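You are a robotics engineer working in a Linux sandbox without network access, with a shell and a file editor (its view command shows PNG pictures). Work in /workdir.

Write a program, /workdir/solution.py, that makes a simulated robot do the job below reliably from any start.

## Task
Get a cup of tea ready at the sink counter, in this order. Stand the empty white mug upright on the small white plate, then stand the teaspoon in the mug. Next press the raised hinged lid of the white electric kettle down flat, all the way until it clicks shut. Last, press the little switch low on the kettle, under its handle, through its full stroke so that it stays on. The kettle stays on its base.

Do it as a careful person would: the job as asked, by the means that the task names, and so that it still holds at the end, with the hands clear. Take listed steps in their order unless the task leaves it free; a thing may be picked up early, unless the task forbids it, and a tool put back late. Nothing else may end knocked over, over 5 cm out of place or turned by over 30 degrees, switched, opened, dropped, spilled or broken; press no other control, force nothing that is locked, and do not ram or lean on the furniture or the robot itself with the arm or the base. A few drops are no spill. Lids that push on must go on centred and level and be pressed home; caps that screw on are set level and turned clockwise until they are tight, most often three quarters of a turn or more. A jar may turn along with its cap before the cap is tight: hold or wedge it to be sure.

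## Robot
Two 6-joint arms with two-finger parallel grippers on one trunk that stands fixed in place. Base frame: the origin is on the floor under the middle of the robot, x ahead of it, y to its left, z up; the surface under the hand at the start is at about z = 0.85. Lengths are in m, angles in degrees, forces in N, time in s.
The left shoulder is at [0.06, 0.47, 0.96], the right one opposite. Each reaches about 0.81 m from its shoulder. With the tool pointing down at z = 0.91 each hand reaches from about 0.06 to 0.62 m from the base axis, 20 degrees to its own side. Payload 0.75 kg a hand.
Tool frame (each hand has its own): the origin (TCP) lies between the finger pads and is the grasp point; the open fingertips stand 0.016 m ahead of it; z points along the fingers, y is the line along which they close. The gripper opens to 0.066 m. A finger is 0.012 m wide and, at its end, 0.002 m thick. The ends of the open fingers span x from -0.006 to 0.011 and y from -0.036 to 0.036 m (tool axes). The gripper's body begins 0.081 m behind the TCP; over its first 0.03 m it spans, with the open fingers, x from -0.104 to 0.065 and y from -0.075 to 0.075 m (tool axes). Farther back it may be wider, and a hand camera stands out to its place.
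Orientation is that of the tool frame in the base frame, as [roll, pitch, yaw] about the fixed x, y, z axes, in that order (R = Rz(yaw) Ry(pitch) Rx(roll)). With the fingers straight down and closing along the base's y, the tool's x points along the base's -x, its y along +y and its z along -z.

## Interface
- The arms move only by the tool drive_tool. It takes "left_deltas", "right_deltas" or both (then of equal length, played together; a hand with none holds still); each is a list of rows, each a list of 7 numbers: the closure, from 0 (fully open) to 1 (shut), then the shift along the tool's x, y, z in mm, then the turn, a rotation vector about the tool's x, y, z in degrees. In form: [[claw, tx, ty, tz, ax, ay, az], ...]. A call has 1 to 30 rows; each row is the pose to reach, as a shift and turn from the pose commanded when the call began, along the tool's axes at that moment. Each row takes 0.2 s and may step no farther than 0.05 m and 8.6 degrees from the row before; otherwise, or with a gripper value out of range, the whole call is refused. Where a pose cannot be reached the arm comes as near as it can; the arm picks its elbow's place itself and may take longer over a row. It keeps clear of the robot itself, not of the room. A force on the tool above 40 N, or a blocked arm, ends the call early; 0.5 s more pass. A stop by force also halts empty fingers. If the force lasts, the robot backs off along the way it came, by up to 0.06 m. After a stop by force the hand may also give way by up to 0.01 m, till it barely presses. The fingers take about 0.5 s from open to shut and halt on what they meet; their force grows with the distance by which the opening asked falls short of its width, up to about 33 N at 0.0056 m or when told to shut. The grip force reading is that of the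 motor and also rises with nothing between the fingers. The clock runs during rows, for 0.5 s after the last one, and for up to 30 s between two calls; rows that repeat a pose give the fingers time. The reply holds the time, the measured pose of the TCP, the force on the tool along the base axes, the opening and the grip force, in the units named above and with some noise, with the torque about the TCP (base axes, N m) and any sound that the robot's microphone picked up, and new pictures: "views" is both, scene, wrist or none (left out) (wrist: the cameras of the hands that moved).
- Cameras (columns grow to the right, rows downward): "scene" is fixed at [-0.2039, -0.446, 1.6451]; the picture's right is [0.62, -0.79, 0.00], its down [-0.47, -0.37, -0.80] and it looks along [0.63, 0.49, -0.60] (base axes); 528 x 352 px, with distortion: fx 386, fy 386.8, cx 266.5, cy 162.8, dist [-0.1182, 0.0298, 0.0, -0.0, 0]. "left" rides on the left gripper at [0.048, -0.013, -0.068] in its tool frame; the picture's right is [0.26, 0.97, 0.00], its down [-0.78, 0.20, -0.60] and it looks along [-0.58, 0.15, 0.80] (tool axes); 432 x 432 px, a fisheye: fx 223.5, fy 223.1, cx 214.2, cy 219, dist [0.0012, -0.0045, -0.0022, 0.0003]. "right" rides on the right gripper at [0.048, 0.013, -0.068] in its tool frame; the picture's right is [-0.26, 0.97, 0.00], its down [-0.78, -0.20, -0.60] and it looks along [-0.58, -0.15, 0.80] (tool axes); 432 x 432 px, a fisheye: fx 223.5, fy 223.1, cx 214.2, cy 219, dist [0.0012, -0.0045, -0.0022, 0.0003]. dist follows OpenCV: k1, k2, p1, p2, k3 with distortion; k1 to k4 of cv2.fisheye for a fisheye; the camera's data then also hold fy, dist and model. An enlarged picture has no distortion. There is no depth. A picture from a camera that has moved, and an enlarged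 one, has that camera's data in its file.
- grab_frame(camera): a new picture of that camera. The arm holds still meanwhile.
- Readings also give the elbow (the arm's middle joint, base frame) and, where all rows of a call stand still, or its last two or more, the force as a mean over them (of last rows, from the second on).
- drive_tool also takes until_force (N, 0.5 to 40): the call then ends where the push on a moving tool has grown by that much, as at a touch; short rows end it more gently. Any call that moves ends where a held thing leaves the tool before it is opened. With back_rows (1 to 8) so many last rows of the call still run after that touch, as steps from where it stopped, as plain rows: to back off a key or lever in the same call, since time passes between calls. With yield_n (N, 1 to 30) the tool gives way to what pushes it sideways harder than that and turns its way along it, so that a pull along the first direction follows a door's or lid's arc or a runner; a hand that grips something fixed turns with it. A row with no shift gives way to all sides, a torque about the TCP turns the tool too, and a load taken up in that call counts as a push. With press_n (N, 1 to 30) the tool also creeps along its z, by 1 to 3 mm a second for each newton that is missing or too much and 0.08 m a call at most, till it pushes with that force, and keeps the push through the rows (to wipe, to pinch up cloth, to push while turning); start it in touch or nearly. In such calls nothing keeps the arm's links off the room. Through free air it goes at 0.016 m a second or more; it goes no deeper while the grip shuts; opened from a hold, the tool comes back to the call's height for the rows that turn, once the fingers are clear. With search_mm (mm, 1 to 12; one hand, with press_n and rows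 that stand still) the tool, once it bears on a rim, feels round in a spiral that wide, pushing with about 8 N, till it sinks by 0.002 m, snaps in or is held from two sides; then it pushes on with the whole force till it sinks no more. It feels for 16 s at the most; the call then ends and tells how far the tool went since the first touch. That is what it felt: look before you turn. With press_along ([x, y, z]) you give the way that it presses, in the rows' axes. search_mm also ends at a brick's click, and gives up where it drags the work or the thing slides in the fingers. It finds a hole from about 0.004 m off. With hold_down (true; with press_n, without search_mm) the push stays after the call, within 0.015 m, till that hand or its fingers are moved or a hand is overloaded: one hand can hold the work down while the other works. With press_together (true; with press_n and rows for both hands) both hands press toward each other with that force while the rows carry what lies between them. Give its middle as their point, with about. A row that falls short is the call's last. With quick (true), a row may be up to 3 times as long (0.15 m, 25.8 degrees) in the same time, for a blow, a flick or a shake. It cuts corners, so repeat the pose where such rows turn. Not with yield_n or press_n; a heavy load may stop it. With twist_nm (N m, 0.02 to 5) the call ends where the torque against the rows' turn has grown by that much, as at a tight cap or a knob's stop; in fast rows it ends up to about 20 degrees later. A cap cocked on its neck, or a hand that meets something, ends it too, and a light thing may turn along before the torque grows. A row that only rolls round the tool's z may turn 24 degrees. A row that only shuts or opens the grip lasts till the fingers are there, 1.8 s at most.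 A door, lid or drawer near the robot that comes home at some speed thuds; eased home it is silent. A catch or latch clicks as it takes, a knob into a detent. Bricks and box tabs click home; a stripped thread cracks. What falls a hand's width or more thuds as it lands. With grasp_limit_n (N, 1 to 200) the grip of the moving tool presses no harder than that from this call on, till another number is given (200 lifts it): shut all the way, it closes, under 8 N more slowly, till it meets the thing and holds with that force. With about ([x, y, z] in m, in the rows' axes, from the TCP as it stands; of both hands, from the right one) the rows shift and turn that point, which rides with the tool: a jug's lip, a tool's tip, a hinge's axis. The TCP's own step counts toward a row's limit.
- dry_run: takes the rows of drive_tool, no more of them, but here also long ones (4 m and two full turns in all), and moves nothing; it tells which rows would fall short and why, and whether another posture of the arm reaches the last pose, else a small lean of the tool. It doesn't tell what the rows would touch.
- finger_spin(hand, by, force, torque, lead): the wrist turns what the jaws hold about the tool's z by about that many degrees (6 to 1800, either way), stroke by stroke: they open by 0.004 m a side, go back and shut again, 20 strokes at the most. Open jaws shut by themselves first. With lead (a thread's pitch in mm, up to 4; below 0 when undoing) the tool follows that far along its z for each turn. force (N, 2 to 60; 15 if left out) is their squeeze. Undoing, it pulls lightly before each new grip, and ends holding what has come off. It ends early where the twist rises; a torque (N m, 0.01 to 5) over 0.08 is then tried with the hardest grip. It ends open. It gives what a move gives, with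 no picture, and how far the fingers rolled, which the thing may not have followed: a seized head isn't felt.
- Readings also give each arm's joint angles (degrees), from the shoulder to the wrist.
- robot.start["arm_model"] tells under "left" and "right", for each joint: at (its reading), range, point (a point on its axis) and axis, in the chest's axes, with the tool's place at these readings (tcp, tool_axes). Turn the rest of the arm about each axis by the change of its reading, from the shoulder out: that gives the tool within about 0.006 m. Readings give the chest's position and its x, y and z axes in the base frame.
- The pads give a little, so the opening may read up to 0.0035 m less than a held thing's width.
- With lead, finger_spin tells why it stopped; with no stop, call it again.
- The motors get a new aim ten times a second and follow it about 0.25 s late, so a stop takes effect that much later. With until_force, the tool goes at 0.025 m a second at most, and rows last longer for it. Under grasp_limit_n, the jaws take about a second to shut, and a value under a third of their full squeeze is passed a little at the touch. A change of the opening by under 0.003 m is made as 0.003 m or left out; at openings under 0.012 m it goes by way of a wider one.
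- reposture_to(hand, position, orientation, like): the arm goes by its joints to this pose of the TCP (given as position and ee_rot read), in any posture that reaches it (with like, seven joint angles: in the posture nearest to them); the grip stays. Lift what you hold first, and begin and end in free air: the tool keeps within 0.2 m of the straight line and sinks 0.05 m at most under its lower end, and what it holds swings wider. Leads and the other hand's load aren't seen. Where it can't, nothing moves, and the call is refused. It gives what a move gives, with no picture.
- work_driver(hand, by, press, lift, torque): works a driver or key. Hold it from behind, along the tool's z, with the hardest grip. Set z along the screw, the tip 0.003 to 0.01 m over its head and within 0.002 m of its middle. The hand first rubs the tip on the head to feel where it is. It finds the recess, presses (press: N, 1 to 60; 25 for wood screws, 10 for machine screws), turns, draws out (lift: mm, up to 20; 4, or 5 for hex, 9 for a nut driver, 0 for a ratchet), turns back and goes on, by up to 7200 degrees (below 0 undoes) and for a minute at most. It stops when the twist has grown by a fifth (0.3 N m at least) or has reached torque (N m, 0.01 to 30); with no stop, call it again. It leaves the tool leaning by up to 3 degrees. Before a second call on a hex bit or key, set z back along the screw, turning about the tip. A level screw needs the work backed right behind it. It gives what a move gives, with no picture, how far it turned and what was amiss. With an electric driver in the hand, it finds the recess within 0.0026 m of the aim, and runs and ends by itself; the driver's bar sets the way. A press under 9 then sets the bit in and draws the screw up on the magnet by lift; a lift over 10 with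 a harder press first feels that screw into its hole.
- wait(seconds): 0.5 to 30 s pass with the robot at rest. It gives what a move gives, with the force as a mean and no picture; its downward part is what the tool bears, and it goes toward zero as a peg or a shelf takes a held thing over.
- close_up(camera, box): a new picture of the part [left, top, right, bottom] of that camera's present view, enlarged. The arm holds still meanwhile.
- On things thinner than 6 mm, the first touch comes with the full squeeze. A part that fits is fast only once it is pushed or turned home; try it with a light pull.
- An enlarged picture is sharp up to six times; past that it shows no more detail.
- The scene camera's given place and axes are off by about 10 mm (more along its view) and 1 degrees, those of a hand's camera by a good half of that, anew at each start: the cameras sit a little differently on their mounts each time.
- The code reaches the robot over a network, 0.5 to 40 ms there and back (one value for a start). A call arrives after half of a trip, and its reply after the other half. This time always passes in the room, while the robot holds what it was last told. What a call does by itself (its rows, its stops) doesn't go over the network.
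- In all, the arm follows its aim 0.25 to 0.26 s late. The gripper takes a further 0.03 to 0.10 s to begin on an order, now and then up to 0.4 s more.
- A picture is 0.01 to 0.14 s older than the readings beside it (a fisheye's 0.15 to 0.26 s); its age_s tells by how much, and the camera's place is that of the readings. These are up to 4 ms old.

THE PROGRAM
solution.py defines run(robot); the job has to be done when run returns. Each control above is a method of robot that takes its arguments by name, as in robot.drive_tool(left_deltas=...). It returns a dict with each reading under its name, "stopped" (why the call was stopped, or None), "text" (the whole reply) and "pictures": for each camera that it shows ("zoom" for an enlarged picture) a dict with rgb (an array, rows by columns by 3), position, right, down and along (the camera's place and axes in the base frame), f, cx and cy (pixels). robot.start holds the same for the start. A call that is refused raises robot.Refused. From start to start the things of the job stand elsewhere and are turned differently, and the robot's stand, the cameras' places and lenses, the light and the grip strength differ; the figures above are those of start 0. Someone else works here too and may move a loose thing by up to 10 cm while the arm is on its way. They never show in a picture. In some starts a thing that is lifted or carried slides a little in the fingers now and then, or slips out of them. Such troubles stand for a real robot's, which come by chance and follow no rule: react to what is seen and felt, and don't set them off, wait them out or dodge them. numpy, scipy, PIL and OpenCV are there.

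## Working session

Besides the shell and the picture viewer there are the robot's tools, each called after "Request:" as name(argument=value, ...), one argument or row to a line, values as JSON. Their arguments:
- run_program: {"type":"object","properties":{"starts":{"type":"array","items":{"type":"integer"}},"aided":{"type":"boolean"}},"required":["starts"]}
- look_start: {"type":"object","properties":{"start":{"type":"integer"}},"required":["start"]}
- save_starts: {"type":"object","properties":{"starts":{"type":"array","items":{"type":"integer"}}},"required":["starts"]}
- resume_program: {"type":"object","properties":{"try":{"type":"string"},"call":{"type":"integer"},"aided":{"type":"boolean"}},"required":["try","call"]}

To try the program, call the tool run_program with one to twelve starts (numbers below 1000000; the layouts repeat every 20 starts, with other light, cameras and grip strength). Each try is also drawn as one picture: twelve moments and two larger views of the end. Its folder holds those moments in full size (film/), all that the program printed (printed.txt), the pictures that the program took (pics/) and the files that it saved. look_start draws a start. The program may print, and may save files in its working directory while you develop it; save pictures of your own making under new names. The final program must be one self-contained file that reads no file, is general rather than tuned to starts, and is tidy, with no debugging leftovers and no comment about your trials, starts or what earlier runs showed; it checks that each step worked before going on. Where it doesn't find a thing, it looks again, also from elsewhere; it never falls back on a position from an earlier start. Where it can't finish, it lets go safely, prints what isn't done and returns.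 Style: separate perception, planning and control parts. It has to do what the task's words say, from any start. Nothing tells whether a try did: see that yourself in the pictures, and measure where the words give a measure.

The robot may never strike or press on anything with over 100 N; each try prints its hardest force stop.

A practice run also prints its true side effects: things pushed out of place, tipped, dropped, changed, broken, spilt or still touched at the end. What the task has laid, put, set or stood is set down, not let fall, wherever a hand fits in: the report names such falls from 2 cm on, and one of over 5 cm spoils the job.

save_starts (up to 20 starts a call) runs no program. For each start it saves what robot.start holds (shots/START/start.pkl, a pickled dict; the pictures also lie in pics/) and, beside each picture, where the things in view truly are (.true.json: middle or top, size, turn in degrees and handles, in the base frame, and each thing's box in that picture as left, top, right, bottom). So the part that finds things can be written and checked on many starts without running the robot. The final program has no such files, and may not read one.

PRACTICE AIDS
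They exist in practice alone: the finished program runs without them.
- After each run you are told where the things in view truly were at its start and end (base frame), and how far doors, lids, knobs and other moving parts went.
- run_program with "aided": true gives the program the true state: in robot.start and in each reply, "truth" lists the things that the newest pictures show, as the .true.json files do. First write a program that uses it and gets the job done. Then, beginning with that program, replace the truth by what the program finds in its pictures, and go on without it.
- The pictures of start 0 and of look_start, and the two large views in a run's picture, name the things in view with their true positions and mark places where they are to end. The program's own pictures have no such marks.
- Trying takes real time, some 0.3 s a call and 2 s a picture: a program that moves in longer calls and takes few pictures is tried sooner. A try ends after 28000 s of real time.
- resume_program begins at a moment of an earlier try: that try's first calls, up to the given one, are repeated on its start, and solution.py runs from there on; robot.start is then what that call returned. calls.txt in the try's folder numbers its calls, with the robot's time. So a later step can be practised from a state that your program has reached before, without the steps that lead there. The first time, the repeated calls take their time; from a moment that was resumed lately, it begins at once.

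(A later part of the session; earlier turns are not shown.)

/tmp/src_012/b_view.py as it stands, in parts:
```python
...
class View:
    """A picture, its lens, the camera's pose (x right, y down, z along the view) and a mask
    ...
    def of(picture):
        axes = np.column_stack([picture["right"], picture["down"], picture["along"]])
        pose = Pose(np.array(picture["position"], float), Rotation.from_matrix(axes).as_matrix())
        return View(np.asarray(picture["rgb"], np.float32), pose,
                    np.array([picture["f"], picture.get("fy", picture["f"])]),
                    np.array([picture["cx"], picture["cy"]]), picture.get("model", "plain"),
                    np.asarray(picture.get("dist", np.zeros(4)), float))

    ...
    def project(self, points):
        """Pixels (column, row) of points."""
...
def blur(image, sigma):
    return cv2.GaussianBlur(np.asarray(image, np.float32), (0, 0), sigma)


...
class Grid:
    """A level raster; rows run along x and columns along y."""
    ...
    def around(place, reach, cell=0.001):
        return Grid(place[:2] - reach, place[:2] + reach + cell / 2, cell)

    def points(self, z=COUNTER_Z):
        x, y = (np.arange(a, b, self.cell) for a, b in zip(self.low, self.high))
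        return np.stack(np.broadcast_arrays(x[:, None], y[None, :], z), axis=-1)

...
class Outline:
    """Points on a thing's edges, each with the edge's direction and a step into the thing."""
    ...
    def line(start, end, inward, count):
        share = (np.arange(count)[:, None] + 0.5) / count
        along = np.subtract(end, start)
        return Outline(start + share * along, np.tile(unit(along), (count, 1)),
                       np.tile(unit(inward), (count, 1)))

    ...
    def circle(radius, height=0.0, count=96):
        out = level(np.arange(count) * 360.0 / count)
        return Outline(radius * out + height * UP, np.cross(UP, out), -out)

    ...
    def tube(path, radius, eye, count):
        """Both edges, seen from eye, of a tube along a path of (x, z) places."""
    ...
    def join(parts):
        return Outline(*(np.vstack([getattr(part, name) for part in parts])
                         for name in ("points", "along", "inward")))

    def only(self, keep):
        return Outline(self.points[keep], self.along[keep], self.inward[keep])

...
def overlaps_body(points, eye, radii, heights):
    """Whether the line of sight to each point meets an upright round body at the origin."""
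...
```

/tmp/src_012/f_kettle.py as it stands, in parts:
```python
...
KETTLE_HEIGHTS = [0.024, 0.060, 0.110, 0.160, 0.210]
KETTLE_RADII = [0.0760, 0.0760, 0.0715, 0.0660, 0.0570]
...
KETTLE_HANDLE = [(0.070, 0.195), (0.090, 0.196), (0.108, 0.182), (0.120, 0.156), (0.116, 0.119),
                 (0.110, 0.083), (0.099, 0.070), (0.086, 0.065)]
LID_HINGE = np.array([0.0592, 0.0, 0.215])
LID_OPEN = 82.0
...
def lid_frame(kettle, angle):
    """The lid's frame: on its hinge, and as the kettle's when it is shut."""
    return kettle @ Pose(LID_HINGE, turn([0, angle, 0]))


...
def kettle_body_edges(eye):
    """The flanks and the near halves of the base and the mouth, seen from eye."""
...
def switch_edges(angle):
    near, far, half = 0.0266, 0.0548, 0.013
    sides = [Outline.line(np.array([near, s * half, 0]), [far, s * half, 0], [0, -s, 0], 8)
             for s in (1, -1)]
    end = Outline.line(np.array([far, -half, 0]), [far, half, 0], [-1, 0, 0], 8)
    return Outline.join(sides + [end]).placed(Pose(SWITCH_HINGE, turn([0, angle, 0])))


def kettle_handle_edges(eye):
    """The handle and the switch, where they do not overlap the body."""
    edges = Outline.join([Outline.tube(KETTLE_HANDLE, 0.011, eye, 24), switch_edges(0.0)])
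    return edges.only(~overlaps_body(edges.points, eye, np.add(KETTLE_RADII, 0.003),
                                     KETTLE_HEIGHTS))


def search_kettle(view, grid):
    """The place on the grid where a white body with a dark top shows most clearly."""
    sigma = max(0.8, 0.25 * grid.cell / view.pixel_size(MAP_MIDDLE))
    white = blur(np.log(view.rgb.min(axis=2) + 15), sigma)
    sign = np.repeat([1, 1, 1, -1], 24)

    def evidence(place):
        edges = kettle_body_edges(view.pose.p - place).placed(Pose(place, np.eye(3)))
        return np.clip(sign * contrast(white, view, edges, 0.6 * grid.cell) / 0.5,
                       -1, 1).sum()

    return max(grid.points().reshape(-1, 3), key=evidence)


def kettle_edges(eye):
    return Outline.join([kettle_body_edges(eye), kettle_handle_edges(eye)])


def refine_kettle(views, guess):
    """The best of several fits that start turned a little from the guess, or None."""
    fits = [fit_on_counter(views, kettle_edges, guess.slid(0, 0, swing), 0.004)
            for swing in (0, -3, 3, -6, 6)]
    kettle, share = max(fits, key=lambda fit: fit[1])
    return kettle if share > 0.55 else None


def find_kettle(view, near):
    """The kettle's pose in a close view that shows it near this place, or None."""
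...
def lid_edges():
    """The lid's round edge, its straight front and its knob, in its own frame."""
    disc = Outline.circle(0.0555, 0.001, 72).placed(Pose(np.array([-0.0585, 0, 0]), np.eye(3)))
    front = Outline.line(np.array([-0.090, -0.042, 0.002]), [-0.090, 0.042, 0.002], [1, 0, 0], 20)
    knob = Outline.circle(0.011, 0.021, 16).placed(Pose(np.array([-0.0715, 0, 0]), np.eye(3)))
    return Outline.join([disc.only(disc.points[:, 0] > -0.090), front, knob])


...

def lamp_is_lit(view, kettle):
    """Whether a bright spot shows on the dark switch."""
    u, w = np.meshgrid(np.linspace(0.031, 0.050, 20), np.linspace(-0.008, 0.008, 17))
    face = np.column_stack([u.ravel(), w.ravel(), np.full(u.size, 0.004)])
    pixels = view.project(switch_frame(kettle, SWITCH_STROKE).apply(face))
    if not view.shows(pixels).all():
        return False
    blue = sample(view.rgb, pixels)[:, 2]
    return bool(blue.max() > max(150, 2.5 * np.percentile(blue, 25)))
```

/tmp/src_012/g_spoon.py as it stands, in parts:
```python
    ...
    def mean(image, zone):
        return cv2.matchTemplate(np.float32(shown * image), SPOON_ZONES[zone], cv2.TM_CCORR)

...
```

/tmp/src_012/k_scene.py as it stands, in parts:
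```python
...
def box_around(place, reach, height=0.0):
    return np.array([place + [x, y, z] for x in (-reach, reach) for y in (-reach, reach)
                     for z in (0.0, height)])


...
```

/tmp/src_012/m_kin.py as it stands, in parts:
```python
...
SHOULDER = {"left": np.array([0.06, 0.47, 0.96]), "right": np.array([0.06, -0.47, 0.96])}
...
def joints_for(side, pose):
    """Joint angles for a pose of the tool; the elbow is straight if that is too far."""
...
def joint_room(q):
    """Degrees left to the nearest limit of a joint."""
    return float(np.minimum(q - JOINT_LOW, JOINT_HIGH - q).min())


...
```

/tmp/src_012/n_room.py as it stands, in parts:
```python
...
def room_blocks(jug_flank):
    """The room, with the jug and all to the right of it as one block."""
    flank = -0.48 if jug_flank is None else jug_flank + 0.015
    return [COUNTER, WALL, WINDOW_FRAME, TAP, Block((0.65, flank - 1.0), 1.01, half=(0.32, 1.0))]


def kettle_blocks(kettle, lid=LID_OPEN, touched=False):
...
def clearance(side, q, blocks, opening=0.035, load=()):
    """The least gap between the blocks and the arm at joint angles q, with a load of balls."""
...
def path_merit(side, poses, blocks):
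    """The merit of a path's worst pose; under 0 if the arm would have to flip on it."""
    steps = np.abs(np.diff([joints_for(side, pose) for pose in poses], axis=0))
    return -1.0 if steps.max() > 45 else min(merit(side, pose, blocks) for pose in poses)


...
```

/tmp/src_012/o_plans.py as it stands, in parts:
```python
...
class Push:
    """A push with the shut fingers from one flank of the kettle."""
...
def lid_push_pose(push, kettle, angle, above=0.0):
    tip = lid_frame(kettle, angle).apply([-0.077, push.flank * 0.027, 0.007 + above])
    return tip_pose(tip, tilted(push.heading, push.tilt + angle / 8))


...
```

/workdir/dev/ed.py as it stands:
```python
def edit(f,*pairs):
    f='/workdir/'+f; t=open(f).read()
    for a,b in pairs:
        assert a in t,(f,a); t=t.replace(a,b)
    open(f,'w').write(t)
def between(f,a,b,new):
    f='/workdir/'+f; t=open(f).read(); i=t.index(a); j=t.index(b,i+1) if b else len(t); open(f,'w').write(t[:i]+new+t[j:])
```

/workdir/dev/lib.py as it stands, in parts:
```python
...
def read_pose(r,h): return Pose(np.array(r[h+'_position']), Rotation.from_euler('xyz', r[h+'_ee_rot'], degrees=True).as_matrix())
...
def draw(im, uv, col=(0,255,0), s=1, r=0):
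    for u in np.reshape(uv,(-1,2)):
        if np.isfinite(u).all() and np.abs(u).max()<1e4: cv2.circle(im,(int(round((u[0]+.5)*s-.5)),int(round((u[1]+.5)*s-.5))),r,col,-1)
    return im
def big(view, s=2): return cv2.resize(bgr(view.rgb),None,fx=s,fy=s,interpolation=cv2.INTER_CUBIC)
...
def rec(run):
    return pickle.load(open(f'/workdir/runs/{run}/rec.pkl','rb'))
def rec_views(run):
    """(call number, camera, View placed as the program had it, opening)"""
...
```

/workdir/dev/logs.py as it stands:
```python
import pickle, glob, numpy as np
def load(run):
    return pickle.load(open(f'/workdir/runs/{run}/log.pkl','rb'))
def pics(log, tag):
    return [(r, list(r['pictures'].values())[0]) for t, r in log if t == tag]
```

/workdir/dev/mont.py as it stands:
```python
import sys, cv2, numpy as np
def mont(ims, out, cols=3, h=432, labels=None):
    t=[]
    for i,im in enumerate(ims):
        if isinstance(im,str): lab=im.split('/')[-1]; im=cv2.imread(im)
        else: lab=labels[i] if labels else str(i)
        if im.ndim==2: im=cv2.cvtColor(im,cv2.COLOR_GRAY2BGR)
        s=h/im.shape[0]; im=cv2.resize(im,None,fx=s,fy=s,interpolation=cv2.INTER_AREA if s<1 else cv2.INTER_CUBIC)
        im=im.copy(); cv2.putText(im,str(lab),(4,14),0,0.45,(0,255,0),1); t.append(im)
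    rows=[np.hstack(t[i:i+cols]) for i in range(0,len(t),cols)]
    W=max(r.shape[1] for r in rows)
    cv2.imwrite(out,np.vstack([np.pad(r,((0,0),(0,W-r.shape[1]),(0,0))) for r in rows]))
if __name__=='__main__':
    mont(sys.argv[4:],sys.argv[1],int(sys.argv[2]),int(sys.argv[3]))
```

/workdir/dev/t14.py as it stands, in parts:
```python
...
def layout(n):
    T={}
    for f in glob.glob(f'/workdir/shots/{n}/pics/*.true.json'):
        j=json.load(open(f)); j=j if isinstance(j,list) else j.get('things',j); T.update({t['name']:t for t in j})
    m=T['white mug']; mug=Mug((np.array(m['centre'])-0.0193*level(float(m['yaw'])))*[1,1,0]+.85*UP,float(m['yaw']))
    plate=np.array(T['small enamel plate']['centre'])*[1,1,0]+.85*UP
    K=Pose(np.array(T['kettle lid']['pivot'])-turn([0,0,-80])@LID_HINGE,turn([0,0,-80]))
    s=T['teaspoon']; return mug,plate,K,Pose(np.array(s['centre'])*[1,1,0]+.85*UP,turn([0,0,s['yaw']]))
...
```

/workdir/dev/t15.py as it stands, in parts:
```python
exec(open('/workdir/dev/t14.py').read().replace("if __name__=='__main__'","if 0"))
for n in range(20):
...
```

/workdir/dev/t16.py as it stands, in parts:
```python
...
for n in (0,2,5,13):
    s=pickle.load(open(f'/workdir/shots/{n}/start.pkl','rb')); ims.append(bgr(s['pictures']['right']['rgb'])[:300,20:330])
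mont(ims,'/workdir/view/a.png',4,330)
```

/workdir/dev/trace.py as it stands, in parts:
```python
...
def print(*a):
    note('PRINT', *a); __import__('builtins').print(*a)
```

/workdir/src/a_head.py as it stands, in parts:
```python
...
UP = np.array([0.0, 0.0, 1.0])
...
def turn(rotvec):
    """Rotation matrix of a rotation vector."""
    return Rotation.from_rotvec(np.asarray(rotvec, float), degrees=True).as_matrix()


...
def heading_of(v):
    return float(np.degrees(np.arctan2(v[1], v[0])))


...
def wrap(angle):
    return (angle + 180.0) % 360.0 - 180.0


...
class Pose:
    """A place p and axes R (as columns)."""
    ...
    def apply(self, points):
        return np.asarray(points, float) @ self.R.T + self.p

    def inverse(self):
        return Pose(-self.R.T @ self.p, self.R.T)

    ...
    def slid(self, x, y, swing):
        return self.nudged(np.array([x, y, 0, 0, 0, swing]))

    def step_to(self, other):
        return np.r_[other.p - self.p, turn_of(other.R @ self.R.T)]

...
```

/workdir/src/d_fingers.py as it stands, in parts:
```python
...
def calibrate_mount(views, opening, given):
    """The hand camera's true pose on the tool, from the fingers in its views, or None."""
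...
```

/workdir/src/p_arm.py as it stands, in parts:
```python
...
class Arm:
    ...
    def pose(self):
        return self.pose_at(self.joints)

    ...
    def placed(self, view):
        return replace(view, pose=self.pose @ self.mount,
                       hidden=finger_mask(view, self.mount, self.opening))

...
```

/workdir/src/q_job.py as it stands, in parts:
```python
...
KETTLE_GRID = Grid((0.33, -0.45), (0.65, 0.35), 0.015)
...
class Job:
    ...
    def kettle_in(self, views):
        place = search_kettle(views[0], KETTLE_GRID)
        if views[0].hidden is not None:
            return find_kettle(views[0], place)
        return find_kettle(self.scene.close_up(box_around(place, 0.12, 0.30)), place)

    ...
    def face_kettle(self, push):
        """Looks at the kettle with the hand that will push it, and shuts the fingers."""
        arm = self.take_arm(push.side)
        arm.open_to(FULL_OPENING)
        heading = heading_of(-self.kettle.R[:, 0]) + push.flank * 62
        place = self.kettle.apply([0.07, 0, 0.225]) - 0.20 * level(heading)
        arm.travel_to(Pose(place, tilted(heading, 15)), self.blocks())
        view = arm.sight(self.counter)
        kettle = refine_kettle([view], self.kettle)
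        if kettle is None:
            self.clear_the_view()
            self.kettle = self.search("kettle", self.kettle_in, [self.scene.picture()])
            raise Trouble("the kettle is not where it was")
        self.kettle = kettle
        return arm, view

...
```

```bash
cd /workdir; grep -h "kettle\|jug\|standing\|find_mug M" runs/013_start34/notes.txt | tail -12 | cut -c1-120; for r in 38 37 36 9; do echo == $r; sed -n '/> shut_lid/,/lamp/p' runs/013_start$r/notes.txt | grep -v "sight\|match" | cut -c1-150; done; cat dev/t14.py
```

```text
[40] find_mug Mug[455.1, 273.9, 850.0] None
[43] find_mug Mug[455.2, 273.8, 850.0] 350.0
[77] find_mug Mug[348.0, -88.3, 856.0] None
[77] find_standing_spoon None
[107] find_mug Mug[348.6, -89.7, 856.0] None
[128] find_mug Mug[348.2, -88.2, 856.0] None
[128] find_standing_spoon P[373.3, -82.6, 916.4]h-159z[-0.77, -0.3, 0.56]
[128] PRINT Beginning this step again, because the kettle's lid is out of reach.
[128] PRINT Beginning this step again, because the kettle's lid is out of reach.
[128] PRINT Beginning this step again, because the kettle's lid is out of reach.
[128] PRINT Beginning this step again, because the kettle's lid is out of reach.
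[128] PRINT Not done, because the kettle's lid did not click shut: shutting the kettle's lid; switching the kettle on; m
== 38
[130] > shut_lid
[130] plan_lid_push Push(side='right', flank=-1, heading=45.121267007051216, tilt=48)
[137] refine_kettle P[583.4, -72.1, 850.0]h-80z[0.0, 0.0, 1.0]
[154] !! click None
[155] press 231.3 228.3/8 228.4/6 227.2/2 227.3/1 227.5/2 226.5/-1 226.2/10 224.3/9*
[160] refine_kettle P[583.4, -70.6, 850.0]h-80z[0.0, 0.0, 1.0]
[160] lid_angle 2
[160] > switch_on
[160] plan_switch_push Push(side='right', flank=-1, heading=54.631012502331984, tilt=60)
[181] !! click None
[182] press 53.5 52.7/6 49.3/4 46.8/7 46.5/6 45.9/8 36.9/5*
[188] refine_kettle P[582.4, -67.0, 850.0]h-82z[0.0, 0.0, 1.0]
[188] lamp_is_lit True
== 37
[203] > shut_lid
[203] plan_lid_push Push(side='right', flank=-1, heading=44.76552006805211, tilt=48)
[210] refine_kettle P[582.1, -77.7, 850.0]h-80z[0.0, 0.0, 1.0]
[228] !! click None
[229] press 232.9 230.5/8 228.6/6 228.0/13 227.4/14 227.5/-5 227.1/14 226.5/-2 225.2/17*
[234] refine_kettle P[582.3, -78.3, 850.0]h-80z[0.0, 0.0, 1.0]
[234] lid_angle 6
[234] > switch_on
[234] plan_switch_push Push(side='right', flank=-1, heading=55.22217166641927, tilt=60)
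[262] !! click None
[263] press 50.6 49.3/5 47.6/6 46.9/6 46.5/8 41.7/6 34.9/7*
[270] refine_kettle P[581.8, -77.2, 850.0]h-83z[0.0, 0.0, 1.0]
[270] lamp_is_lit True
== 36
[145] > shut_lid
[145] plan_lid_push Push(side='right', flank=-1, heading=46.014511273592646, tilt=48)
[152] refine_kettle P[581.3, -26.7, 850.0]h-80z[0.0, 0.0, 1.0]
[171] !! click None
[172] press 231.2 228.3/9 224.3/14 224.9/3 224.9/-3 225.3/5 225.1/-5 224.7/12 223.2/14 223.4/10 222.1/14*
[177] refine_kettle P[581.9, -27.6, 850.0]h-80z[0.0, 0.0, 1.0]
[177] lid_angle 0
[177] > switch_on
[177] plan_switch_push Push(side='right', flank=-1, heading=55.10045214399268, tilt=60)
[203] !! click None
[204] press 51.1 48.9/4 45.4/6 39.5/5*
[210] refine_kettle P[581.2, -27.4, 850.0]h-81z[0.0, 0.0, 1.0]
[210] lamp_is_lit True
== 9
[138] > shut_lid
[138] plan_lid_push Push(side='right', flank=-1, heading=44.77748795080109, tilt=48)
[145] refine_kettle P[583.5, -74.0, 850.0]h-80z[0.0, 0.0, 1.0]
[156] !! click None
[157] press 229.7 229.1/2 228.1/10 227.9/11 225.4/6*
[162] refine_kettle P[585.2, -74.2, 850.0]h-80z[0.0, 0.0, 1.0]
[162] lid_angle 2
[162] > switch_on
[162] plan_switch_push Push(side='right', flank=-1, heading=54.663831668711666, tilt=60)
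[184] !! click None
[185] press 52.9 49.4/5 47.1/5 46.6/7 45.4/8 36.8/4*
[191] refine_kettle P[581.8, -74.1, 850.0]h-84z[0.0, 0.0, 1.0]
[191] lamp_is_lit True
exec(open('/workdir/dev/lib.py').read())
def layout(n):
    T={}
    for f in glob.glob(f'/workdir/shots/{n}/pics/*.true.json'):
        j=json.load(open(f)); j=j if isinstance(j,list) else j.get('things',j); T.update({t['name']:t for t in j})
    m=T['white mug']; mug=Mug((np.array(m['centre'])-0.0193*level(float(m['yaw'])))*[1,1,0]+.85*UP,float(m['yaw']))
    plate=np.array(T['small enamel plate']['centre'])*[1,1,0]+.85*UP
    K=Pose(np.array(T['kettle lid']['pivot'])-turn([0,0,-80])@LID_HINGE,turn([0,0,-80]))
    s=T['teaspoon']; return mug,plate,K,Pose(np.array(s['centre'])*[1,1,0]+.85*UP,turn([0,0,s['yaw']]))
def job_for(n):
    mug,plate,K,sp=layout(n); J=Job.__new__(Job); J.room=room_blocks(K.p[1]-.48); J.kettle=K; J.plate=plate; J.mug=mug; J.spoon=sp; J.lid=LID_OPEN; return J
if __name__=='__main__':
  for n in range(20):
    J=job_for(n); mug=J.mug; m=plan_mug_onto_plate(J.mug,J.plate,J.blocks(without='mug'))
    d='none' if m is None else f"{m.side[0]} m {m.merit:.2f} relay {level_distance(m.target,J.plate):.2f}"
    J.mug=Mug(J.plate+PLATE_FLOOR*UP,None)
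    try: p=J.plan_spoon()
    except Trouble as t: print(n,t); continue
    held=spoon_in_hand(p.pose); q=joints_for(p.side,p.pose.shifted(.04*UP)); w,a=plan_spoon_axes(p.side,held,J.mug,J.blocks('mug','spoon'),q[5]); g=joints_for(p.side,spoon_path(a,held,J.mug)[0].shifted(.02*UP))
    B=J.blocks(without='spoon'); q2=np.r_[q[:5],g[5]]; c=route_clearance(p.side,[q,q2],B,.012,spoon_balls(held)); r=plan_route(p.side,q2 if c>.015 else q,g,B,.012,spoon_balls(held))
    print(n,J.plate[:2],d,'|',p.side[0],'%.2f skew %.0f pitch %.0f'%(p.merit,wrap(heading_of(np.cross(p.pose.R[:,1],UP))-heading_of(J.spoon.R[:,0])),angle_between(p.pose.R[:,2],-UP)),round(q[5]),'| %.2f'%w,g.round(),'roll clear %.0f'%(1000*c),r and len(r))
```

```bash
cd /workdir; grep -h "kettle P\|jug\|scene\|mount" runs/013_start34/notes.txt runs/013_start33/notes.txt runs/013_start36/notes.txt | grep -v refine| cut -c1-120; cat > dev/t44.py <<'EOF'
exec(open('/workdir/dev/lib.py').read())
for x,y,h in ((.582,-.024,-80),(.586,-.024,-80),(.590,-.024,-80),(.582,-.074,-80),(.582,-.024,-70),(.582,-.024,-90),(.582,.026,-80)):
    K=Pose(np.array([x,y,.85]),turn(h*UP)); B=room_blocks(y-.48)+kettle_blocks(K,0,True)
    out=[]
    for side, flank, slant, tilt in product(SHOULDER, (1, -1), (25, 35, 45, 55, 65, 75), (40,48,56)):
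        push = Push(side, flank, heading_of(-K.R[:, 0]) + flank * slant, tilt)
        P=[lid_push_pose(push, K, LID_OPEN, 0.04)] + [lid_push_pose(push, K, angle) for angle in (80, 60, 40, 20, -5)]
        out.append((round(path_merit(side,P,B),2),side[0],flank,slant,tilt,round(min(joint_room(joints_for(side,p)) for p in P)),round(1000*min(clearance(side,joints_for(side,p),B) for p in P))))
    print(x,y,h,str(sorted(out,reverse=True)[:4]).replace('np.float64',''))
EOF
python3 dev/t44.py
```

```text
[8] mount [0.6, -6.3, 3.7, -0.2, -0.2, 0.1]
[16] mount [8.8, 0.8, -1.4, 0.1, -0.2, -0.1]
[22] scene [-0.2, 4.1, 5.0, 0.6, 0.3, 0.0]
[22] find_jug_flank -0.505
[24] find_kettle P[574.1, -22.1, 850.0]h-40z[0.0, 0.0, 1.0]
[8] mount [0.0, 3.4, 6.0, 0.2, -0.6, -0.5]
[16] mount [-2.8, 3.1, 6.3, 0.7, -0.2, -0.4]
[22] scene [7.3, 1.7, 8.5, 0.5, -0.2, 0.4]
[22] find_jug_flank -0.508
[24] find_kettle P[575.7, -22.9, 850.0]h-79z[0.0, 0.0, 1.0]
[8] mount [-2.1, 3.1, -2.7, -0.6, 0.0, -0.9]
[16] mount [-3.2, -2.5, -0.7, -0.2, 0.0, 0.4]
[22] scene [7.8, -3.5, -0.9, 1.0, 0.5, -0.3]
[22] find_jug_flank -0.511
[24] find_kettle P[581.7, -27.2, 850.0]h-79z[0.0, 0.0, 1.0]
0.582 -0.024 -80 [(1.0, 'r', -1, 65, 48, 17, 35), (1.0, 'r', -1, 55, 48, 18, 32), ((0.95), 'r', -1, 45, 48, 15, 28), (0.82, 'r', -1, 75, 56, 12, 37)]
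0.586 -0.024 -80 [(1.0, 'r', -1, 65, 48, 15, 35), (1.0, 'r', -1, 55, 48, 16, 32), (0.88, 'r', -1, 45, 48, 13, 28), (0.83, 'r', -1, 75, 56, 12, 37)]
0.59 -0.024 -80 [(0.96, 'r', -1, 55, 48, 14, 32), (0.91, 'r', -1, 65, 48, 14, 35), (0.86, 'r', -1, 55, 56, 13, 29), (0.84, 'r', -1, 75, 56, 13, 37)]
0.582 -0.074 -80 [(1.0, 'r', -1, 75, 48, 22, 39), (1.0, 'r', -1, 65, 48, 22, 35), (1.0, 'r', -1, 65, 40, 17, 39), (1.0, 'r', -1, 55, 48, 25, 32)]
0.582 -0.024 -70 [(1.0, 'r', -1, 75, 48, 19, 39), (1.0, 'r', -1, 65, 48, 20, 35), (1.0, 'r', -1, 55, 48, 17, 32), ((0.99), 'r', -1, 55, 56, 22, 29)]
0.582 -0.024 -90 [(1.0, 'r', -1, 75, 56, 17, 37), ((0.95), 'r', -1, 45, 48, 15, 28), (0.93, 'r', -1, 55, 48, 14, 32), (0.83, 'r', -1, 65, 56, 12, 33)]
0.582 0.026 -80 [(0.91, 'r', -1, 55, 56, 14, 29), ((0.81), 'r', -1, 45, 56, 14, 24), (0.8, 'r', -1, 65, 56, 12, 33), (0.38, 'r', -1, 35, 56, 6, 19)]
```

```bash
cd /workdir; cat > dev/t45.py <<'EOF'
exec(open('/workdir/dev/lib.py').read())
import os
data=[]
runs={}
for d in sorted(glob.glob('/workdir/runs/*/rec.pkl')):
    r=d.split('/')[-2]
    if int(r[:3])>=9: runs[r.split('_')[1]]=r
old={d[0]:d for d in pickle.load(open('/workdir/dev/kettles.pkl','rb'))} if os.path.exists('/workdir/dev/kettles.pkl') else {}
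def pack(v): return (v.rgb.astype(np.uint8),v.pose.p,v.pose.R,v.focal,v.centre,v.model,v.dist,None if v.hidden is None else v.hidden.astype(np.uint8))
for k,r in runs.items():
    if r in old: data.append(old[r]); continue
    vs=rec_views(r); sc=[v for i,c,v,o in vs if c=='scene']; n=int(k[5:])%20
    T={}
    for f in glob.glob(f'/workdir/shots/{n}/pics/*.true.json'):
        j=json.load(open(f)); j=j if isinstance(j,list) else j.get('things',j); T.update({t['name']:t for t in j})
    K=Pose(np.array(T['kettle lid']['pivot'])-turn([0,0,-80])@LID_HINGE,turn([0,0,-80]))
    data.append((r,pack(sc[3]),pack(sc[4]),(K.p,K.R)))
pickle.dump(data,open('/workdir/dev/kettles.pkl','wb')); print(len(data))
EOF
python3 dev/t45.py; cat >> dev/lib.py <<'EOF'
def unpack(v): return View(v[0].astype(np.float32),Pose(v[1],v[2]),v[3],v[4],v[5],v[6],None if v[7] is None else v[7].astype(np.float32))
EOF
cat > dev/t46.py <<'EOF'
exec(open('/workdir/dev/lib.py').read())
ims=[]
for r,a,b,K in pickle.load(open('/workdir/dev/kettles.pkl','rb')):
    if r not in ('013_start34','013_start36'): continue
    v=unpack(b); K=Pose(*K); k=find_kettle(v,search_kettle(unpack(a),KETTLE_GRID)); print(r,v.size,k.p,heading_of(k.R[:,0]))
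    im=big(v,2)
    for P,c in ((k,(0,0,255)),(Pose(k.p,K.R),(0,255,0))):
        draw(im,v.project(kettle_edges(P.inverse().apply(v.pose.p)).placed(P).points),c,2,1)
        draw(im,v.project(lid_edges().placed(lid_frame(P,LID_OPEN)).points),c,2,1)
    ims.append(im)
mont(ims,'/workdir/view/a.png',2,760)
EOF
rm -f view/a.png; python3 dev/t46.py
```

```text
21
013_start34 [528 354] [ 0.574 -0.022  0.85 ] -39.594196752676744
013_start36 [528 354] [ 0.582 -0.027  0.85 ] -78.98548872640735
```

View /workdir/view/a.png

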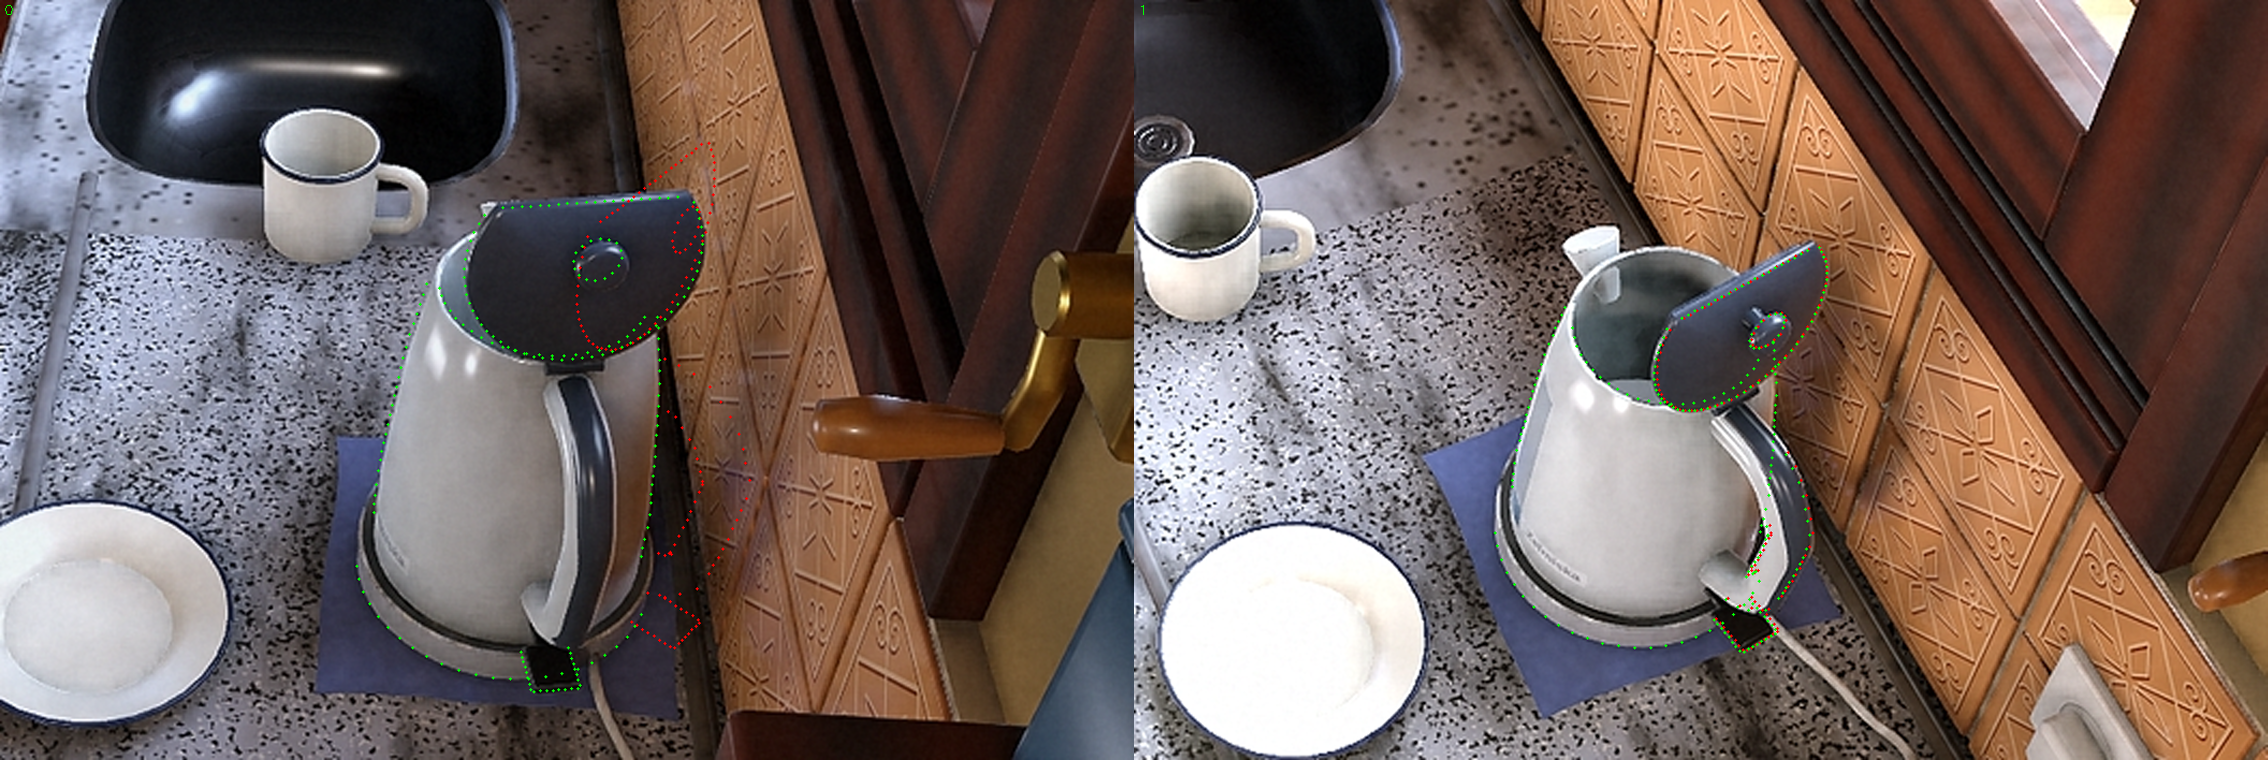

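```bash
cd /workdir; python3 - <<'EOF'
import glob,pickle,numpy as np
for n in range(20):
    s=pickle.load(open(f'shots/{n}/start.pkl','rb'))['pictures']['scene']; print(n,np.round(s['position'],2),np.round(s['along'],2),round(s['f']),end=' | ' if n%2==0 else '\n')
for r in sorted(glob.glob('runs/013_*/rec.pkl')):
    s=pickle.load(open(r,'rb'))[0]['pictures']['scene']; print(r[14:-8],np.round(s['position'],2),np.round(s['along'],2),round(s['f']))
EOF
```

```text
0 [-0.2  -0.45  1.65] [ 0.63  0.49 -0.6 ] 386 | 1 [ 0.27 -0.56  1.84] [ 0.17  0.55 -0.82] 374
2 [-0.23 -0.41  2.19] [ 0.44  0.3  -0.85] 451 | 3 [ 0.14 -0.83  2.06] [ 0.21  0.58 -0.79] 444
4 [-0.3  -0.51  2.07] [ 0.51  0.4  -0.76] 451 | 5 [ 0.03 -0.64  2.15] [ 0.29  0.46 -0.84] 451
6 [-0.   -0.54  1.75] [ 0.44  0.51 -0.74] 382 | 7 [ 0.08 -0.52  1.8 ] [ 0.36  0.51 -0.78] 395
8 [ 0.04 -0.51  1.79] [ 0.43  0.49 -0.76] 421 | 9 [ 0.18 -0.52  1.85] [ 0.26  0.52 -0.82] 403
10 [-0.21 -0.48  1.59] [ 0.63  0.53 -0.57] 362 | 11 [-0.31 -0.93  2.32] [ 0.41  0.51 -0.75] 451
12 [-0.21 -0.51  1.67] [ 0.6   0.51 -0.61] 404 | 13 [-0.07 -0.64  1.61] [ 0.46  0.67 -0.59] 356
14 [ 0.15 -0.49  1.86] [ 0.26  0.48 -0.84] 432 | 15 [ 0.12 -0.52  1.83] [ 0.28  0.51 -0.81] 385
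16 [-0.   -0.51  1.77] [ 0.39  0.55 -0.74] 400 | 17 [ 0.31 -0.67  1.74] [ 0.16  0.69 -0.71] 428
18 [ 0.25 -0.57  1.83] [ 0.19  0.57 -0.8 ] 383 | 19 [-0.15 -0.45  1.71] [ 0.55  0.46 -0.69] 372
20 [-0.16 -0.46  1.69] [ 0.58  0.5  -0.65] 388
26 [ 0.05 -0.44  1.86] [ 0.37  0.41 -0.83] 429
33 [-0.03 -0.55  1.74] [ 0.4   0.57 -0.72] 374
34 [ 0.47 -0.74  1.66] [-0.06  0.72 -0.69] 374
36 [ 0.11 -0.69  2.14] [ 0.2   0.5  -0.84] 451
37 [-0.1  -0.44  1.73] [ 0.51  0.49 -0.7 ] 392
38 [-0.09 -0.4   1.79] [ 0.49  0.43 -0.76] 397
9 [ 0.18 -0.52  1.85] [ 0.26  0.52 -0.82] 403
```

Request:
save_starts(
  starts=[900,901,902,903,904,905,906,907,908,909,910,911,912,913,914,915,916,917,918,919],
)

```text
shots/900: start.pkl, pics/000_scene.true.json, pics/000_right.true.json, pics/000_left.true.json
shots/901: start.pkl, pics/000_scene.true.json, pics/000_right.true.json, pics/000_left.true.json
shots/902: start.pkl, pics/000_scene.true.json, pics/000_right.true.json, pics/000_left.true.json
shots/903: start.pkl, pics/000_scene.true.json, pics/000_right.true.json, pics/000_left.true.json
shots/904: start.pkl, pics/000_scene.true.json, pics/000_right.true.json, pics/000_left.true.json
shots/905: start.pkl, pics/000_scene.true.json, pics/000_right.true.json, pics/000_left.true.json
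shots/906: start.pkl, pics/000_scene.true.json, pics/000_right.true.json, pics/000_left.true.json
shots/907: start.pkl, pics/000_scene.true.json, pics/000_right.true.json, pics/000_left.true.json
shots/908: start.pkl, pics/000_scene.true.json, pics/000_right.true.json, pics/000_left.true.json
shots/909: start.pkl, pics/000_scene.true.json, pics/000_right.true.json, pics/000_left.true.json
shots/910: start.pkl, pics/000_scene.true.json, pics/000_right.true.json, pics/000_left.true.json
shots/911: start.pkl, pics/000_scene.true.json, pics/000_right.true.json, pics/000_left.true.json
shots/912: start.pkl, pics/000_scene.true.json, pics/000_right.true.json, pics/000_left.true.json
shots/913: start.pkl, pics/000_scene.true.json, pics/000_right.true.json, pics/000_left.true.json
shots/914: start.pkl, pics/000_scene.true.json, pics/000_right.true.json, pics/000_left.true.json
shots/915: start.pkl, pics/000_scene.true.json, pics/000_right.true.json, pics/000_left.true.json
shots/916: start.pkl, pics/000_scene.true.json, pics/000_right.true.json, pics/000_left.true.json
shots/917: start.pkl, pics/000_scene.true.json, pics/000_right.true.json, pics/000_left.true.json
shots/918: start.pkl, pics/000_scene.true.json, pics/000_right.true.json, pics/000_left.true.json
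shots/919: start.pkl, pics/000_scene.true.json, pics/000_right.true.json, pics/000_left.true.json
```

Request:
save_starts(
  starts=[920,921,922,923,924,925,926,927,928,929,930,931,932,933,934,935,936,937,938,939],
)

```text
shots/920: start.pkl, pics/000_scene.true.json, pics/000_right.true.json, pics/000_left.true.json
shots/921: start.pkl, pics/000_scene.true.json, pics/000_right.true.json, pics/000_left.true.json
shots/922: start.pkl, pics/000_scene.true.json, pics/000_right.true.json, pics/000_left.true.json
shots/923: start.pkl, pics/000_scene.true.json, pics/000_right.true.json, pics/000_left.true.json
shots/924: start.pkl, pics/000_scene.true.json, pics/000_right.true.json, pics/000_left.true.json
shots/925: start.pkl, pics/000_scene.true.json, pics/000_right.true.json, pics/000_left.true.json
shots/926: start.pkl, pics/000_scene.true.json, pics/000_right.true.json, pics/000_left.true.json
shots/927: start.pkl, pics/000_scene.true.json, pics/000_right.true.json, pics/000_left.true.json
shots/928: start.pkl, pics/000_scene.true.json, pics/000_right.true.json, pics/000_left.true.json
shots/929: start.pkl, pics/000_scene.true.json, pics/000_right.true.json, pics/000_left.true.json
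shots/930: start.pkl, pics/000_scene.true.json, pics/000_right.true.json, pics/000_left.true.json
shots/931: start.pkl, pics/000_scene.true.json, pics/000_right.true.json, pics/000_left.true.json
shots/932: start.pkl, pics/000_scene.true.json, pics/000_right.true.json, pics/000_left.true.json
shots/933: start.pkl, pics/000_scene.true.json, pics/000_right.true.json, pics/000_left.true.json
shots/934: start.pkl, pics/000_scene.true.json, pics/000_right.true.json, pics/000_left.true.json
shots/935: start.pkl, pics/000_scene.true.json, pics/000_right.true.json, pics/000_left.true.json
shots/936: start.pkl, pics/000_scene.true.json, pics/000_right.true.json, pics/000_left.true.json
shots/937: start.pkl, pics/000_scene.true.json, pics/000_right.true.json, pics/000_left.true.json
shots/938: start.pkl, pics/000_scene.true.json, pics/000_right.true.json, pics/000_left.true.json
shots/939: start.pkl, pics/000_scene.true.json, pics/000_right.true.json, pics/000_left.true.json
```

Request:
save_starts(
  starts=[940,941,942,943,944,945,946,947,948,949,950,951,952,953,954,955,956,957,958,959],
)

```text
shots/940: start.pkl, pics/000_scene.true.json, pics/000_right.true.json, pics/000_left.true.json
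shots/941: start.pkl, pics/000_scene.true.json, pics/000_right.true.json, pics/000_left.true.json
shots/942: start.pkl, pics/000_scene.true.json, pics/000_right.true.json, pics/000_left.true.json
shots/943: start.pkl, pics/000_scene.true.json, pics/000_right.true.json, pics/000_left.true.json
shots/944: start.pkl, pics/000_scene.true.json, pics/000_right.true.json, pics/000_left.true.json
shots/945: start.pkl, pics/000_scene.true.json, pics/000_right.true.json, pics/000_left.true.json
shots/946: start.pkl, pics/000_scene.true.json, pics/000_right.true.json, pics/000_left.true.json
shots/947: start.pkl, pics/000_scene.true.json, pics/000_right.true.json, pics/000_left.true.json
shots/948: start.pkl, pics/000_scene.true.json, pics/000_right.true.json, pics/000_left.true.json
shots/949: start.pkl, pics/000_scene.true.json, pics/000_right.true.json, pics/000_left.true.json
shots/950: start.pkl, pics/000_scene.true.json, pics/000_right.true.json, pics/000_left.true.json
shots/951: start.pkl, pics/000_scene.true.json, pics/000_right.true.json, pics/000_left.true.json
shots/952: start.pkl, pics/000_scene.true.json, pics/000_right.true.json, pics/000_left.true.json
shots/953: start.pkl, pics/000_scene.true.json, pics/000_right.true.json, pics/000_left.true.json
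shots/954: start.pkl, pics/000_scene.true.json, pics/000_right.true.json, pics/000_left.true.json
shots/955: start.pkl, pics/000_scene.true.json, pics/000_right.true.json, pics/000_left.true.json
shots/956: start.pkl, pics/000_scene.true.json, pics/000_right.true.json, pics/000_left.true.json
shots/957: start.pkl, pics/000_scene.true.json, pics/000_right.true.json, pics/000_left.true.json
shots/958: start.pkl, pics/000_scene.true.json, pics/000_right.true.json, pics/000_left.true.json
shots/959: start.pkl, pics/000_scene.true.json, pics/000_right.true.json, pics/000_left.true.json
```

```bash
cd /workdir; python3 - <<'EOF'
import sys; sys.path.insert(0,'dev')
from ed import *
between('src/f_kettle.py','def kettle_handle_edges','def search_kettle','''def kettle_handle_edges(eye, in_front=False):
    """The handle and the switch where they stand out from the body, or else in front of it."""
    edges = Outline.join([Outline.tube(KETTLE_HANDLE, 0.011, eye, 24), switch_edges(0.0)])
    apart = ~overlaps_body(edges.points, eye, np.add(KETTLE_RADII, 0.003), KETTLE_HEIGHTS)
    return edges.only(apart | (in_front and eye[0] > 0))


def lid_edges(angle):
    """The round edge, the straight front and the knob of the lid, opened by this angle."""
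    disc = Outline.circle(0.0555, 0.001, 72).placed(Pose(np.array([-0.0585, 0, 0]), np.eye(3)))
    front = Outline.line(np.array([-0.090, -0.042, 0.002]), [-0.090, 0.042, 0.002], [1, 0, 0], 20)
    knob = Outline.circle(0.011, 0.021, 16).placed(Pose(np.array([-0.0715, 0, 0]), np.eye(3)))
    edges = Outline.join([disc.only(disc.points[:, 0] > -0.090), front, knob])
    return edges.placed(Pose(LID_HINGE, turn([0, angle, 0])))


''')
between('src/f_kettle.py','def kettle_edges','def lamp_is_lit','''def refine_kettle(view, guess, lid):
    """The best of several fits that start turned a little from the guess, or None."""
    def edges_from(eye):
        raised = [lid_edges(lid)] if lid >= LID_OPEN else []
        return Outline.join([kettle_body_edges(eye), kettle_handle_edges(eye), *raised])

    fits = [fit_on_counter([view], edges_from, guess.slid(0, 0, swing), 0.004)
            for swing in (0, -3, 3, -6, 6)]
    kettle, share = max(fits, key=lambda fit: fit[1])
    return kettle if share > 0.55 else None


def find_kettle(view, near, lid):
    """The kettle's pose in a close view that shows it near this place, or None."""
    place = search_kettle(view, Grid.around(near, 0.036, 0.006))
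    body, _ = fit_on_counter([view], kettle_body_edges, Pose(place, np.eye(3)), 0.006)
    colours = blur(np.log(view.rgb + 15), 1.0)

    def evidence(pose):
        handle = kettle_handle_edges(pose.inverse().apply(view.pose.p), in_front=True)
        edges = Outline.join([handle, lid_edges(lid)]).placed(pose)
        return edge_evidence(colours, view, edges, 0.003) - 0.3 * len(edges.points)

    guess = max((Pose(body.p, turn(heading * UP)) for heading in range(0, 360, 2)), key=evidence)
    return refine_kettle(view, guess, lid)


def lid_angle(view, kettle):
    """How far the lid stands open in this view."""
    colours = blur(np.log(view.rgb + 15), 0.8)
    return float(max(np.arange(0, LID_OPEN + 1, 2), key=lambda angle: edge_evidence(
        colours, view, lid_edges(angle).placed(kettle), 0.0015)))


''')
edit('src/q_job.py',("find_kettle(views[0], place)","find_kettle(views[0], place, self.lid)"),
("box_around(place, 0.12, 0.30)), place)","box_around(place, 0.12, 0.30)), place, self.lid)"),
("refine_kettle([view], self.kettle)","refine_kettle(view, self.kettle, self.lid)"))
EOF
cat > dev/t47.py <<'EOF'
exec(open('/workdir/dev/lib.py').read())
E=[]; _e=edge_evidence
def edge_evidence(c,v,o,g):
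    x=_e(c,v,o,g); E.append(x-.3*len(o.points)); return x
S=[]; _f=fit_on_counter
def fit_on_counter(*a):
    o=_f(*a); S.append(o[1]); return o
def one(name,full,close,K):
    del E[:],S[:]; k=find_kettle(close,search_kettle(full,KETTLE_GRID),LID_OPEN); e=np.array(E); h=2*np.arange(180); b=h[e.argmax()]
    d=None if k is None else K.step_to(k)[[0,1,5]]*[1000,1000,1]
    return name,None if d is None else d.round().astype(int).tolist(),int(e.max()),int(e[abs(wrap(h-b))>16].max()),round(float(max(S[1:])),2)
if sys.argv[1]=='runs':
    for r,a,b,K in pickle.load(open('/workdir/dev/kettles.pkl','rb')): print(*one(r[9:],unpack(a),unpack(b),Pose(*K)),end=' | ')
else:
    exec(open('/workdir/dev/t14.py').read().split('\n',1)[1].split('if __name__')[0])
    for n in range(900,960):
        v=View.of(pickle.load(open(f'/workdir/shots/{n}/start.pkl','rb'))['pictures']['scene']); print(*one(n,v,v,layout(n%20)[2]),end=' | ')
EOF
python3 dev/t47.py runs & python3 dev/t47.py shots > /tmp/o2; wait; echo; cat /tmp/o2
```

```text
0 [-3, 0, -2] 88 49 0.69 | 5 [-2, -3, -1] 97 38 0.75 | 1 [1, -2, 0] 83 32 0.65 | 10 [-8, -2, 1] 90 46 0.79 | 15 [-2, 2, 0] 91 43 0.76 | 19 [0, -2, 0] 86 37 0.82 | 3 [-3, 5, 1] 93 42 0.7 | 4 [-1, 1, 0] 97 44 0.75 | 7 [-3, -3, 1] 96 47 0.75 | 8 [-4, -3, 0] 95 43 0.74 | 11 [-4, 0, 0] 93 44 0.77 | 12 [-3, -2, -1] 80 45 0.78 | 2 [-3, -3, 0] 92 40 0.77 | 9 [-1, 0, 1] 96 45 0.69 | 20 [-4, 0, -1] 91 41 0.81 | 26 [-1, 0, 0] 91 52 0.75 | 33 [-8, 1, 1] 100 52 0.76 | 34 [-10, -1, 2] 101 39 0.82 | 36 [-2, -4, 1] 93 31 0.69 | 37 [-1, -4, 0] 95 46 0.8 | 38 [0, 2, 0] 92 42 0.69 | 
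900 None 75 44 0.42 | 901 [9, 5, -3] 68 34 0.62 | 902 None 78 38 0.47 | 903 [-2, -10, -1] 74 51 0.61 | 904 None 83 29 0.49 | 905 [-13, 3, -2] 85 42 0.64 | 906 [-21, -15, -1] 82 38 0.6 | 907 [13, 17, 2] 74 29 0.6 | 908 [24, 16, 0] 77 39 0.69 | 909 [19, 8, 1] 79 33 0.57 | 910 None 75 34 0.4 | 911 None 74 38 0.53 | 912 None 68 33 0.44 | 913 [22, 3, 0] 87 34 0.59 | 914 [9, -32, -2] 69 29 0.57 | 915 None 74 35 0.45 | 916 None 55 24 0.53 | 917 [9, -26, -1] 88 32 0.66 | 918 None 67 44 0.5 | 919 [20, -10, 0] 84 34 0.75 | 920 [0, -6, 1] 90 39 0.67 | 921 None 77 35 0.44 | 922 [0, -8, -1] 76 30 0.61 | 923 [11, -23, 0] 84 41 0.56 | 924 None 79 47 0.54 | 925 None 86 43 0.47 | 926 [2, -1, 0] 89 38 0.69 | 927 None 81 36 0.55 | 928 None 88 42 0.39 | 929 [13, 12, 1] 85 36 0.65 | 930 [-1, 6, 1] 90 36 0.56 | 931 [0, 0, -2] 81 40 0.6 | 932 [-4, 7, -1] 82 35 0.66 | 933 [9, -22, -2] 79 33 0.65 | 934 [5, 5, 0] 94 48 0.75 | 935 [-2, -5, 0] 86 33 0.73 | 936 [17, 14, 0] 90 40 0.64 | 937 None 83 40 0.48 | 938 None 42 36 0.33 | 939 [3, -11, 0] 90 33 0.7 | 940 [-12, -11, -2] 71 31 0.55 | 941 [-17, -4, -1] 82 36 0.59 | 942 [8, 9, 2] 86 38 0.61 | 943 [-16, -10, 0] 81 44 0.58 | 944 [19, 21, -1] 82 39 0.66 | 945 [-24, -18, -2] 89 33 0.65 | 946 None 86 44 0.46 | 947 [-2, -1, 3] 78 35 0.55 | 948 None 77 30 0.51 | 949 [-9, 8, 1] 88 43 0.63 | 950 None 81 40 0.51 | 951 [40, 25, 0] 87 28 0.58 | 952 None 76 40 0.53 | 953 [-19, -4, -2] 83 29 0.62 | 954 [-3, 11, 0] 86 40 0.62 | 955 [23, 4, 0] 80 33 0.65 | 956 None 82 32 0.49 | 957 [-8, -26, 0] 82 32 0.55 | 958 [-26, -22, 0] 77 35 0.69 | 959 [-13, -25, -1] 74 27 0.69 | 
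```

```bash
cd /workdir; cat > dev/t48.py <<'EOF'
exec(open('/workdir/dev/lib.py').read())
F=[]; _f=fit_mount
def fit_mount(*a):
    o=_f(*a); F.append(o); return o
side=sys.argv[1]; R=[]
for n in range(900,960):
    s=pickle.load(open(f'/workdir/shots/{n}/start.pkl','rb')); v=View.of(s['pictures'][side]); given=read_pose(s,side).inverse()@v.pose
    del F[:]; calibrate_mount([v],s[side+'_gripper_width'],given); sh,st=max(F,key=lambda f:f[0]); R.append((sh,n,*(given.R.T@st[:3]*1000),*st[3:]))
R=np.array(sorted(R)); print(side,'\n',R[:4].round(2),'\nsd',R[:,2:].std(0).round(1),'max',abs(R[:,2:]).max(0).round(1),'mean',R[:,2:].mean(0).round(1))
EOF
python3 dev/t48.py left > /tmp/o1 & python3 dev/t48.py right; wait; cat /tmp/o1
python3 - <<'EOF'
import pickle,numpy as np,sys
sys.path.insert(0,'/workdir/dev'); from mont import mont
P={n:pickle.load(open(f'/workdir/shots/{n}/start.pkl','rb'))['pictures']['scene'] for n in range(900,960)}
A=np.array([P[n]['position'] for n in P]); N=list(P); print(A.min(0),A.max(0))
d=np.linalg.norm(A-[.45,-.05,.85],axis=1)/[P[n]['f'] for n in P]*1000; print('mm/px',d.min(),d.max(),np.percentile(d,[50,90]))
pick=list(dict.fromkeys([938,916,N[A[:,0].argmax()],N[A[:,0].argmin()],N[A[:,1].argmax()],N[A[:,1].argmin()],N[A[:,2].argmin()],N[d.argmax()],N[np.argsort(A[:,0])[-2]]]))
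mont([P[n]['rgb'][...,::-1].copy() for n in pick],'/workdir/view/a.png',3,330,[f"{n} {np.round(P[n]['position'],2)}" for n in pick])
EOF
```

```text
right 
 [[  0.83 914.     2.15   2.49   7.12  -0.29  -0.19  -0.24]
 [  0.84 947.    -1.38  -1.75   3.59  -0.22   0.41  -0.28]
 [  0.84 934.     9.57   0.09  -1.38  -0.3   -0.57   0.33]
 [  0.84 951.     0.86  -2.82 -13.59  -0.24   0.31  -0.28]] 
sd [3.5 3.6 7.2 0.3 0.4 0.4] max [ 9.6  9.1 20.1  0.9  1.2  1.2] mean [-0.7 -1.4 -1.  -0.  -0.2 -0.1]
left 
 [[  0.75 924.    -2.65   5.31   7.68   0.2   -0.95   0.05]
 [  0.78 901.    -7.36  -0.19  -8.41  -0.15  -0.53  -0.59]
 [  0.79 948.     6.81   0.68  -9.85   0.11  -0.31  -0.57]
 [  0.81 949.     7.02   3.33  -3.26   0.19   0.23   0.12]] 
sd [3.6 3.4 6.3 0.3 0.4 0.3] max [ 9.1  9.3 18.   0.7  1.5  0.8] mean [ 0.4 -1.3 -1.5  0.  -0.4 -0.1]
[-0.3968 -1.3549  1.5538] [0.3287 0.524  2.1419]
mm/px 2.5267093777997776 4.005618846118094 [2.9885485  3.33069748]
```

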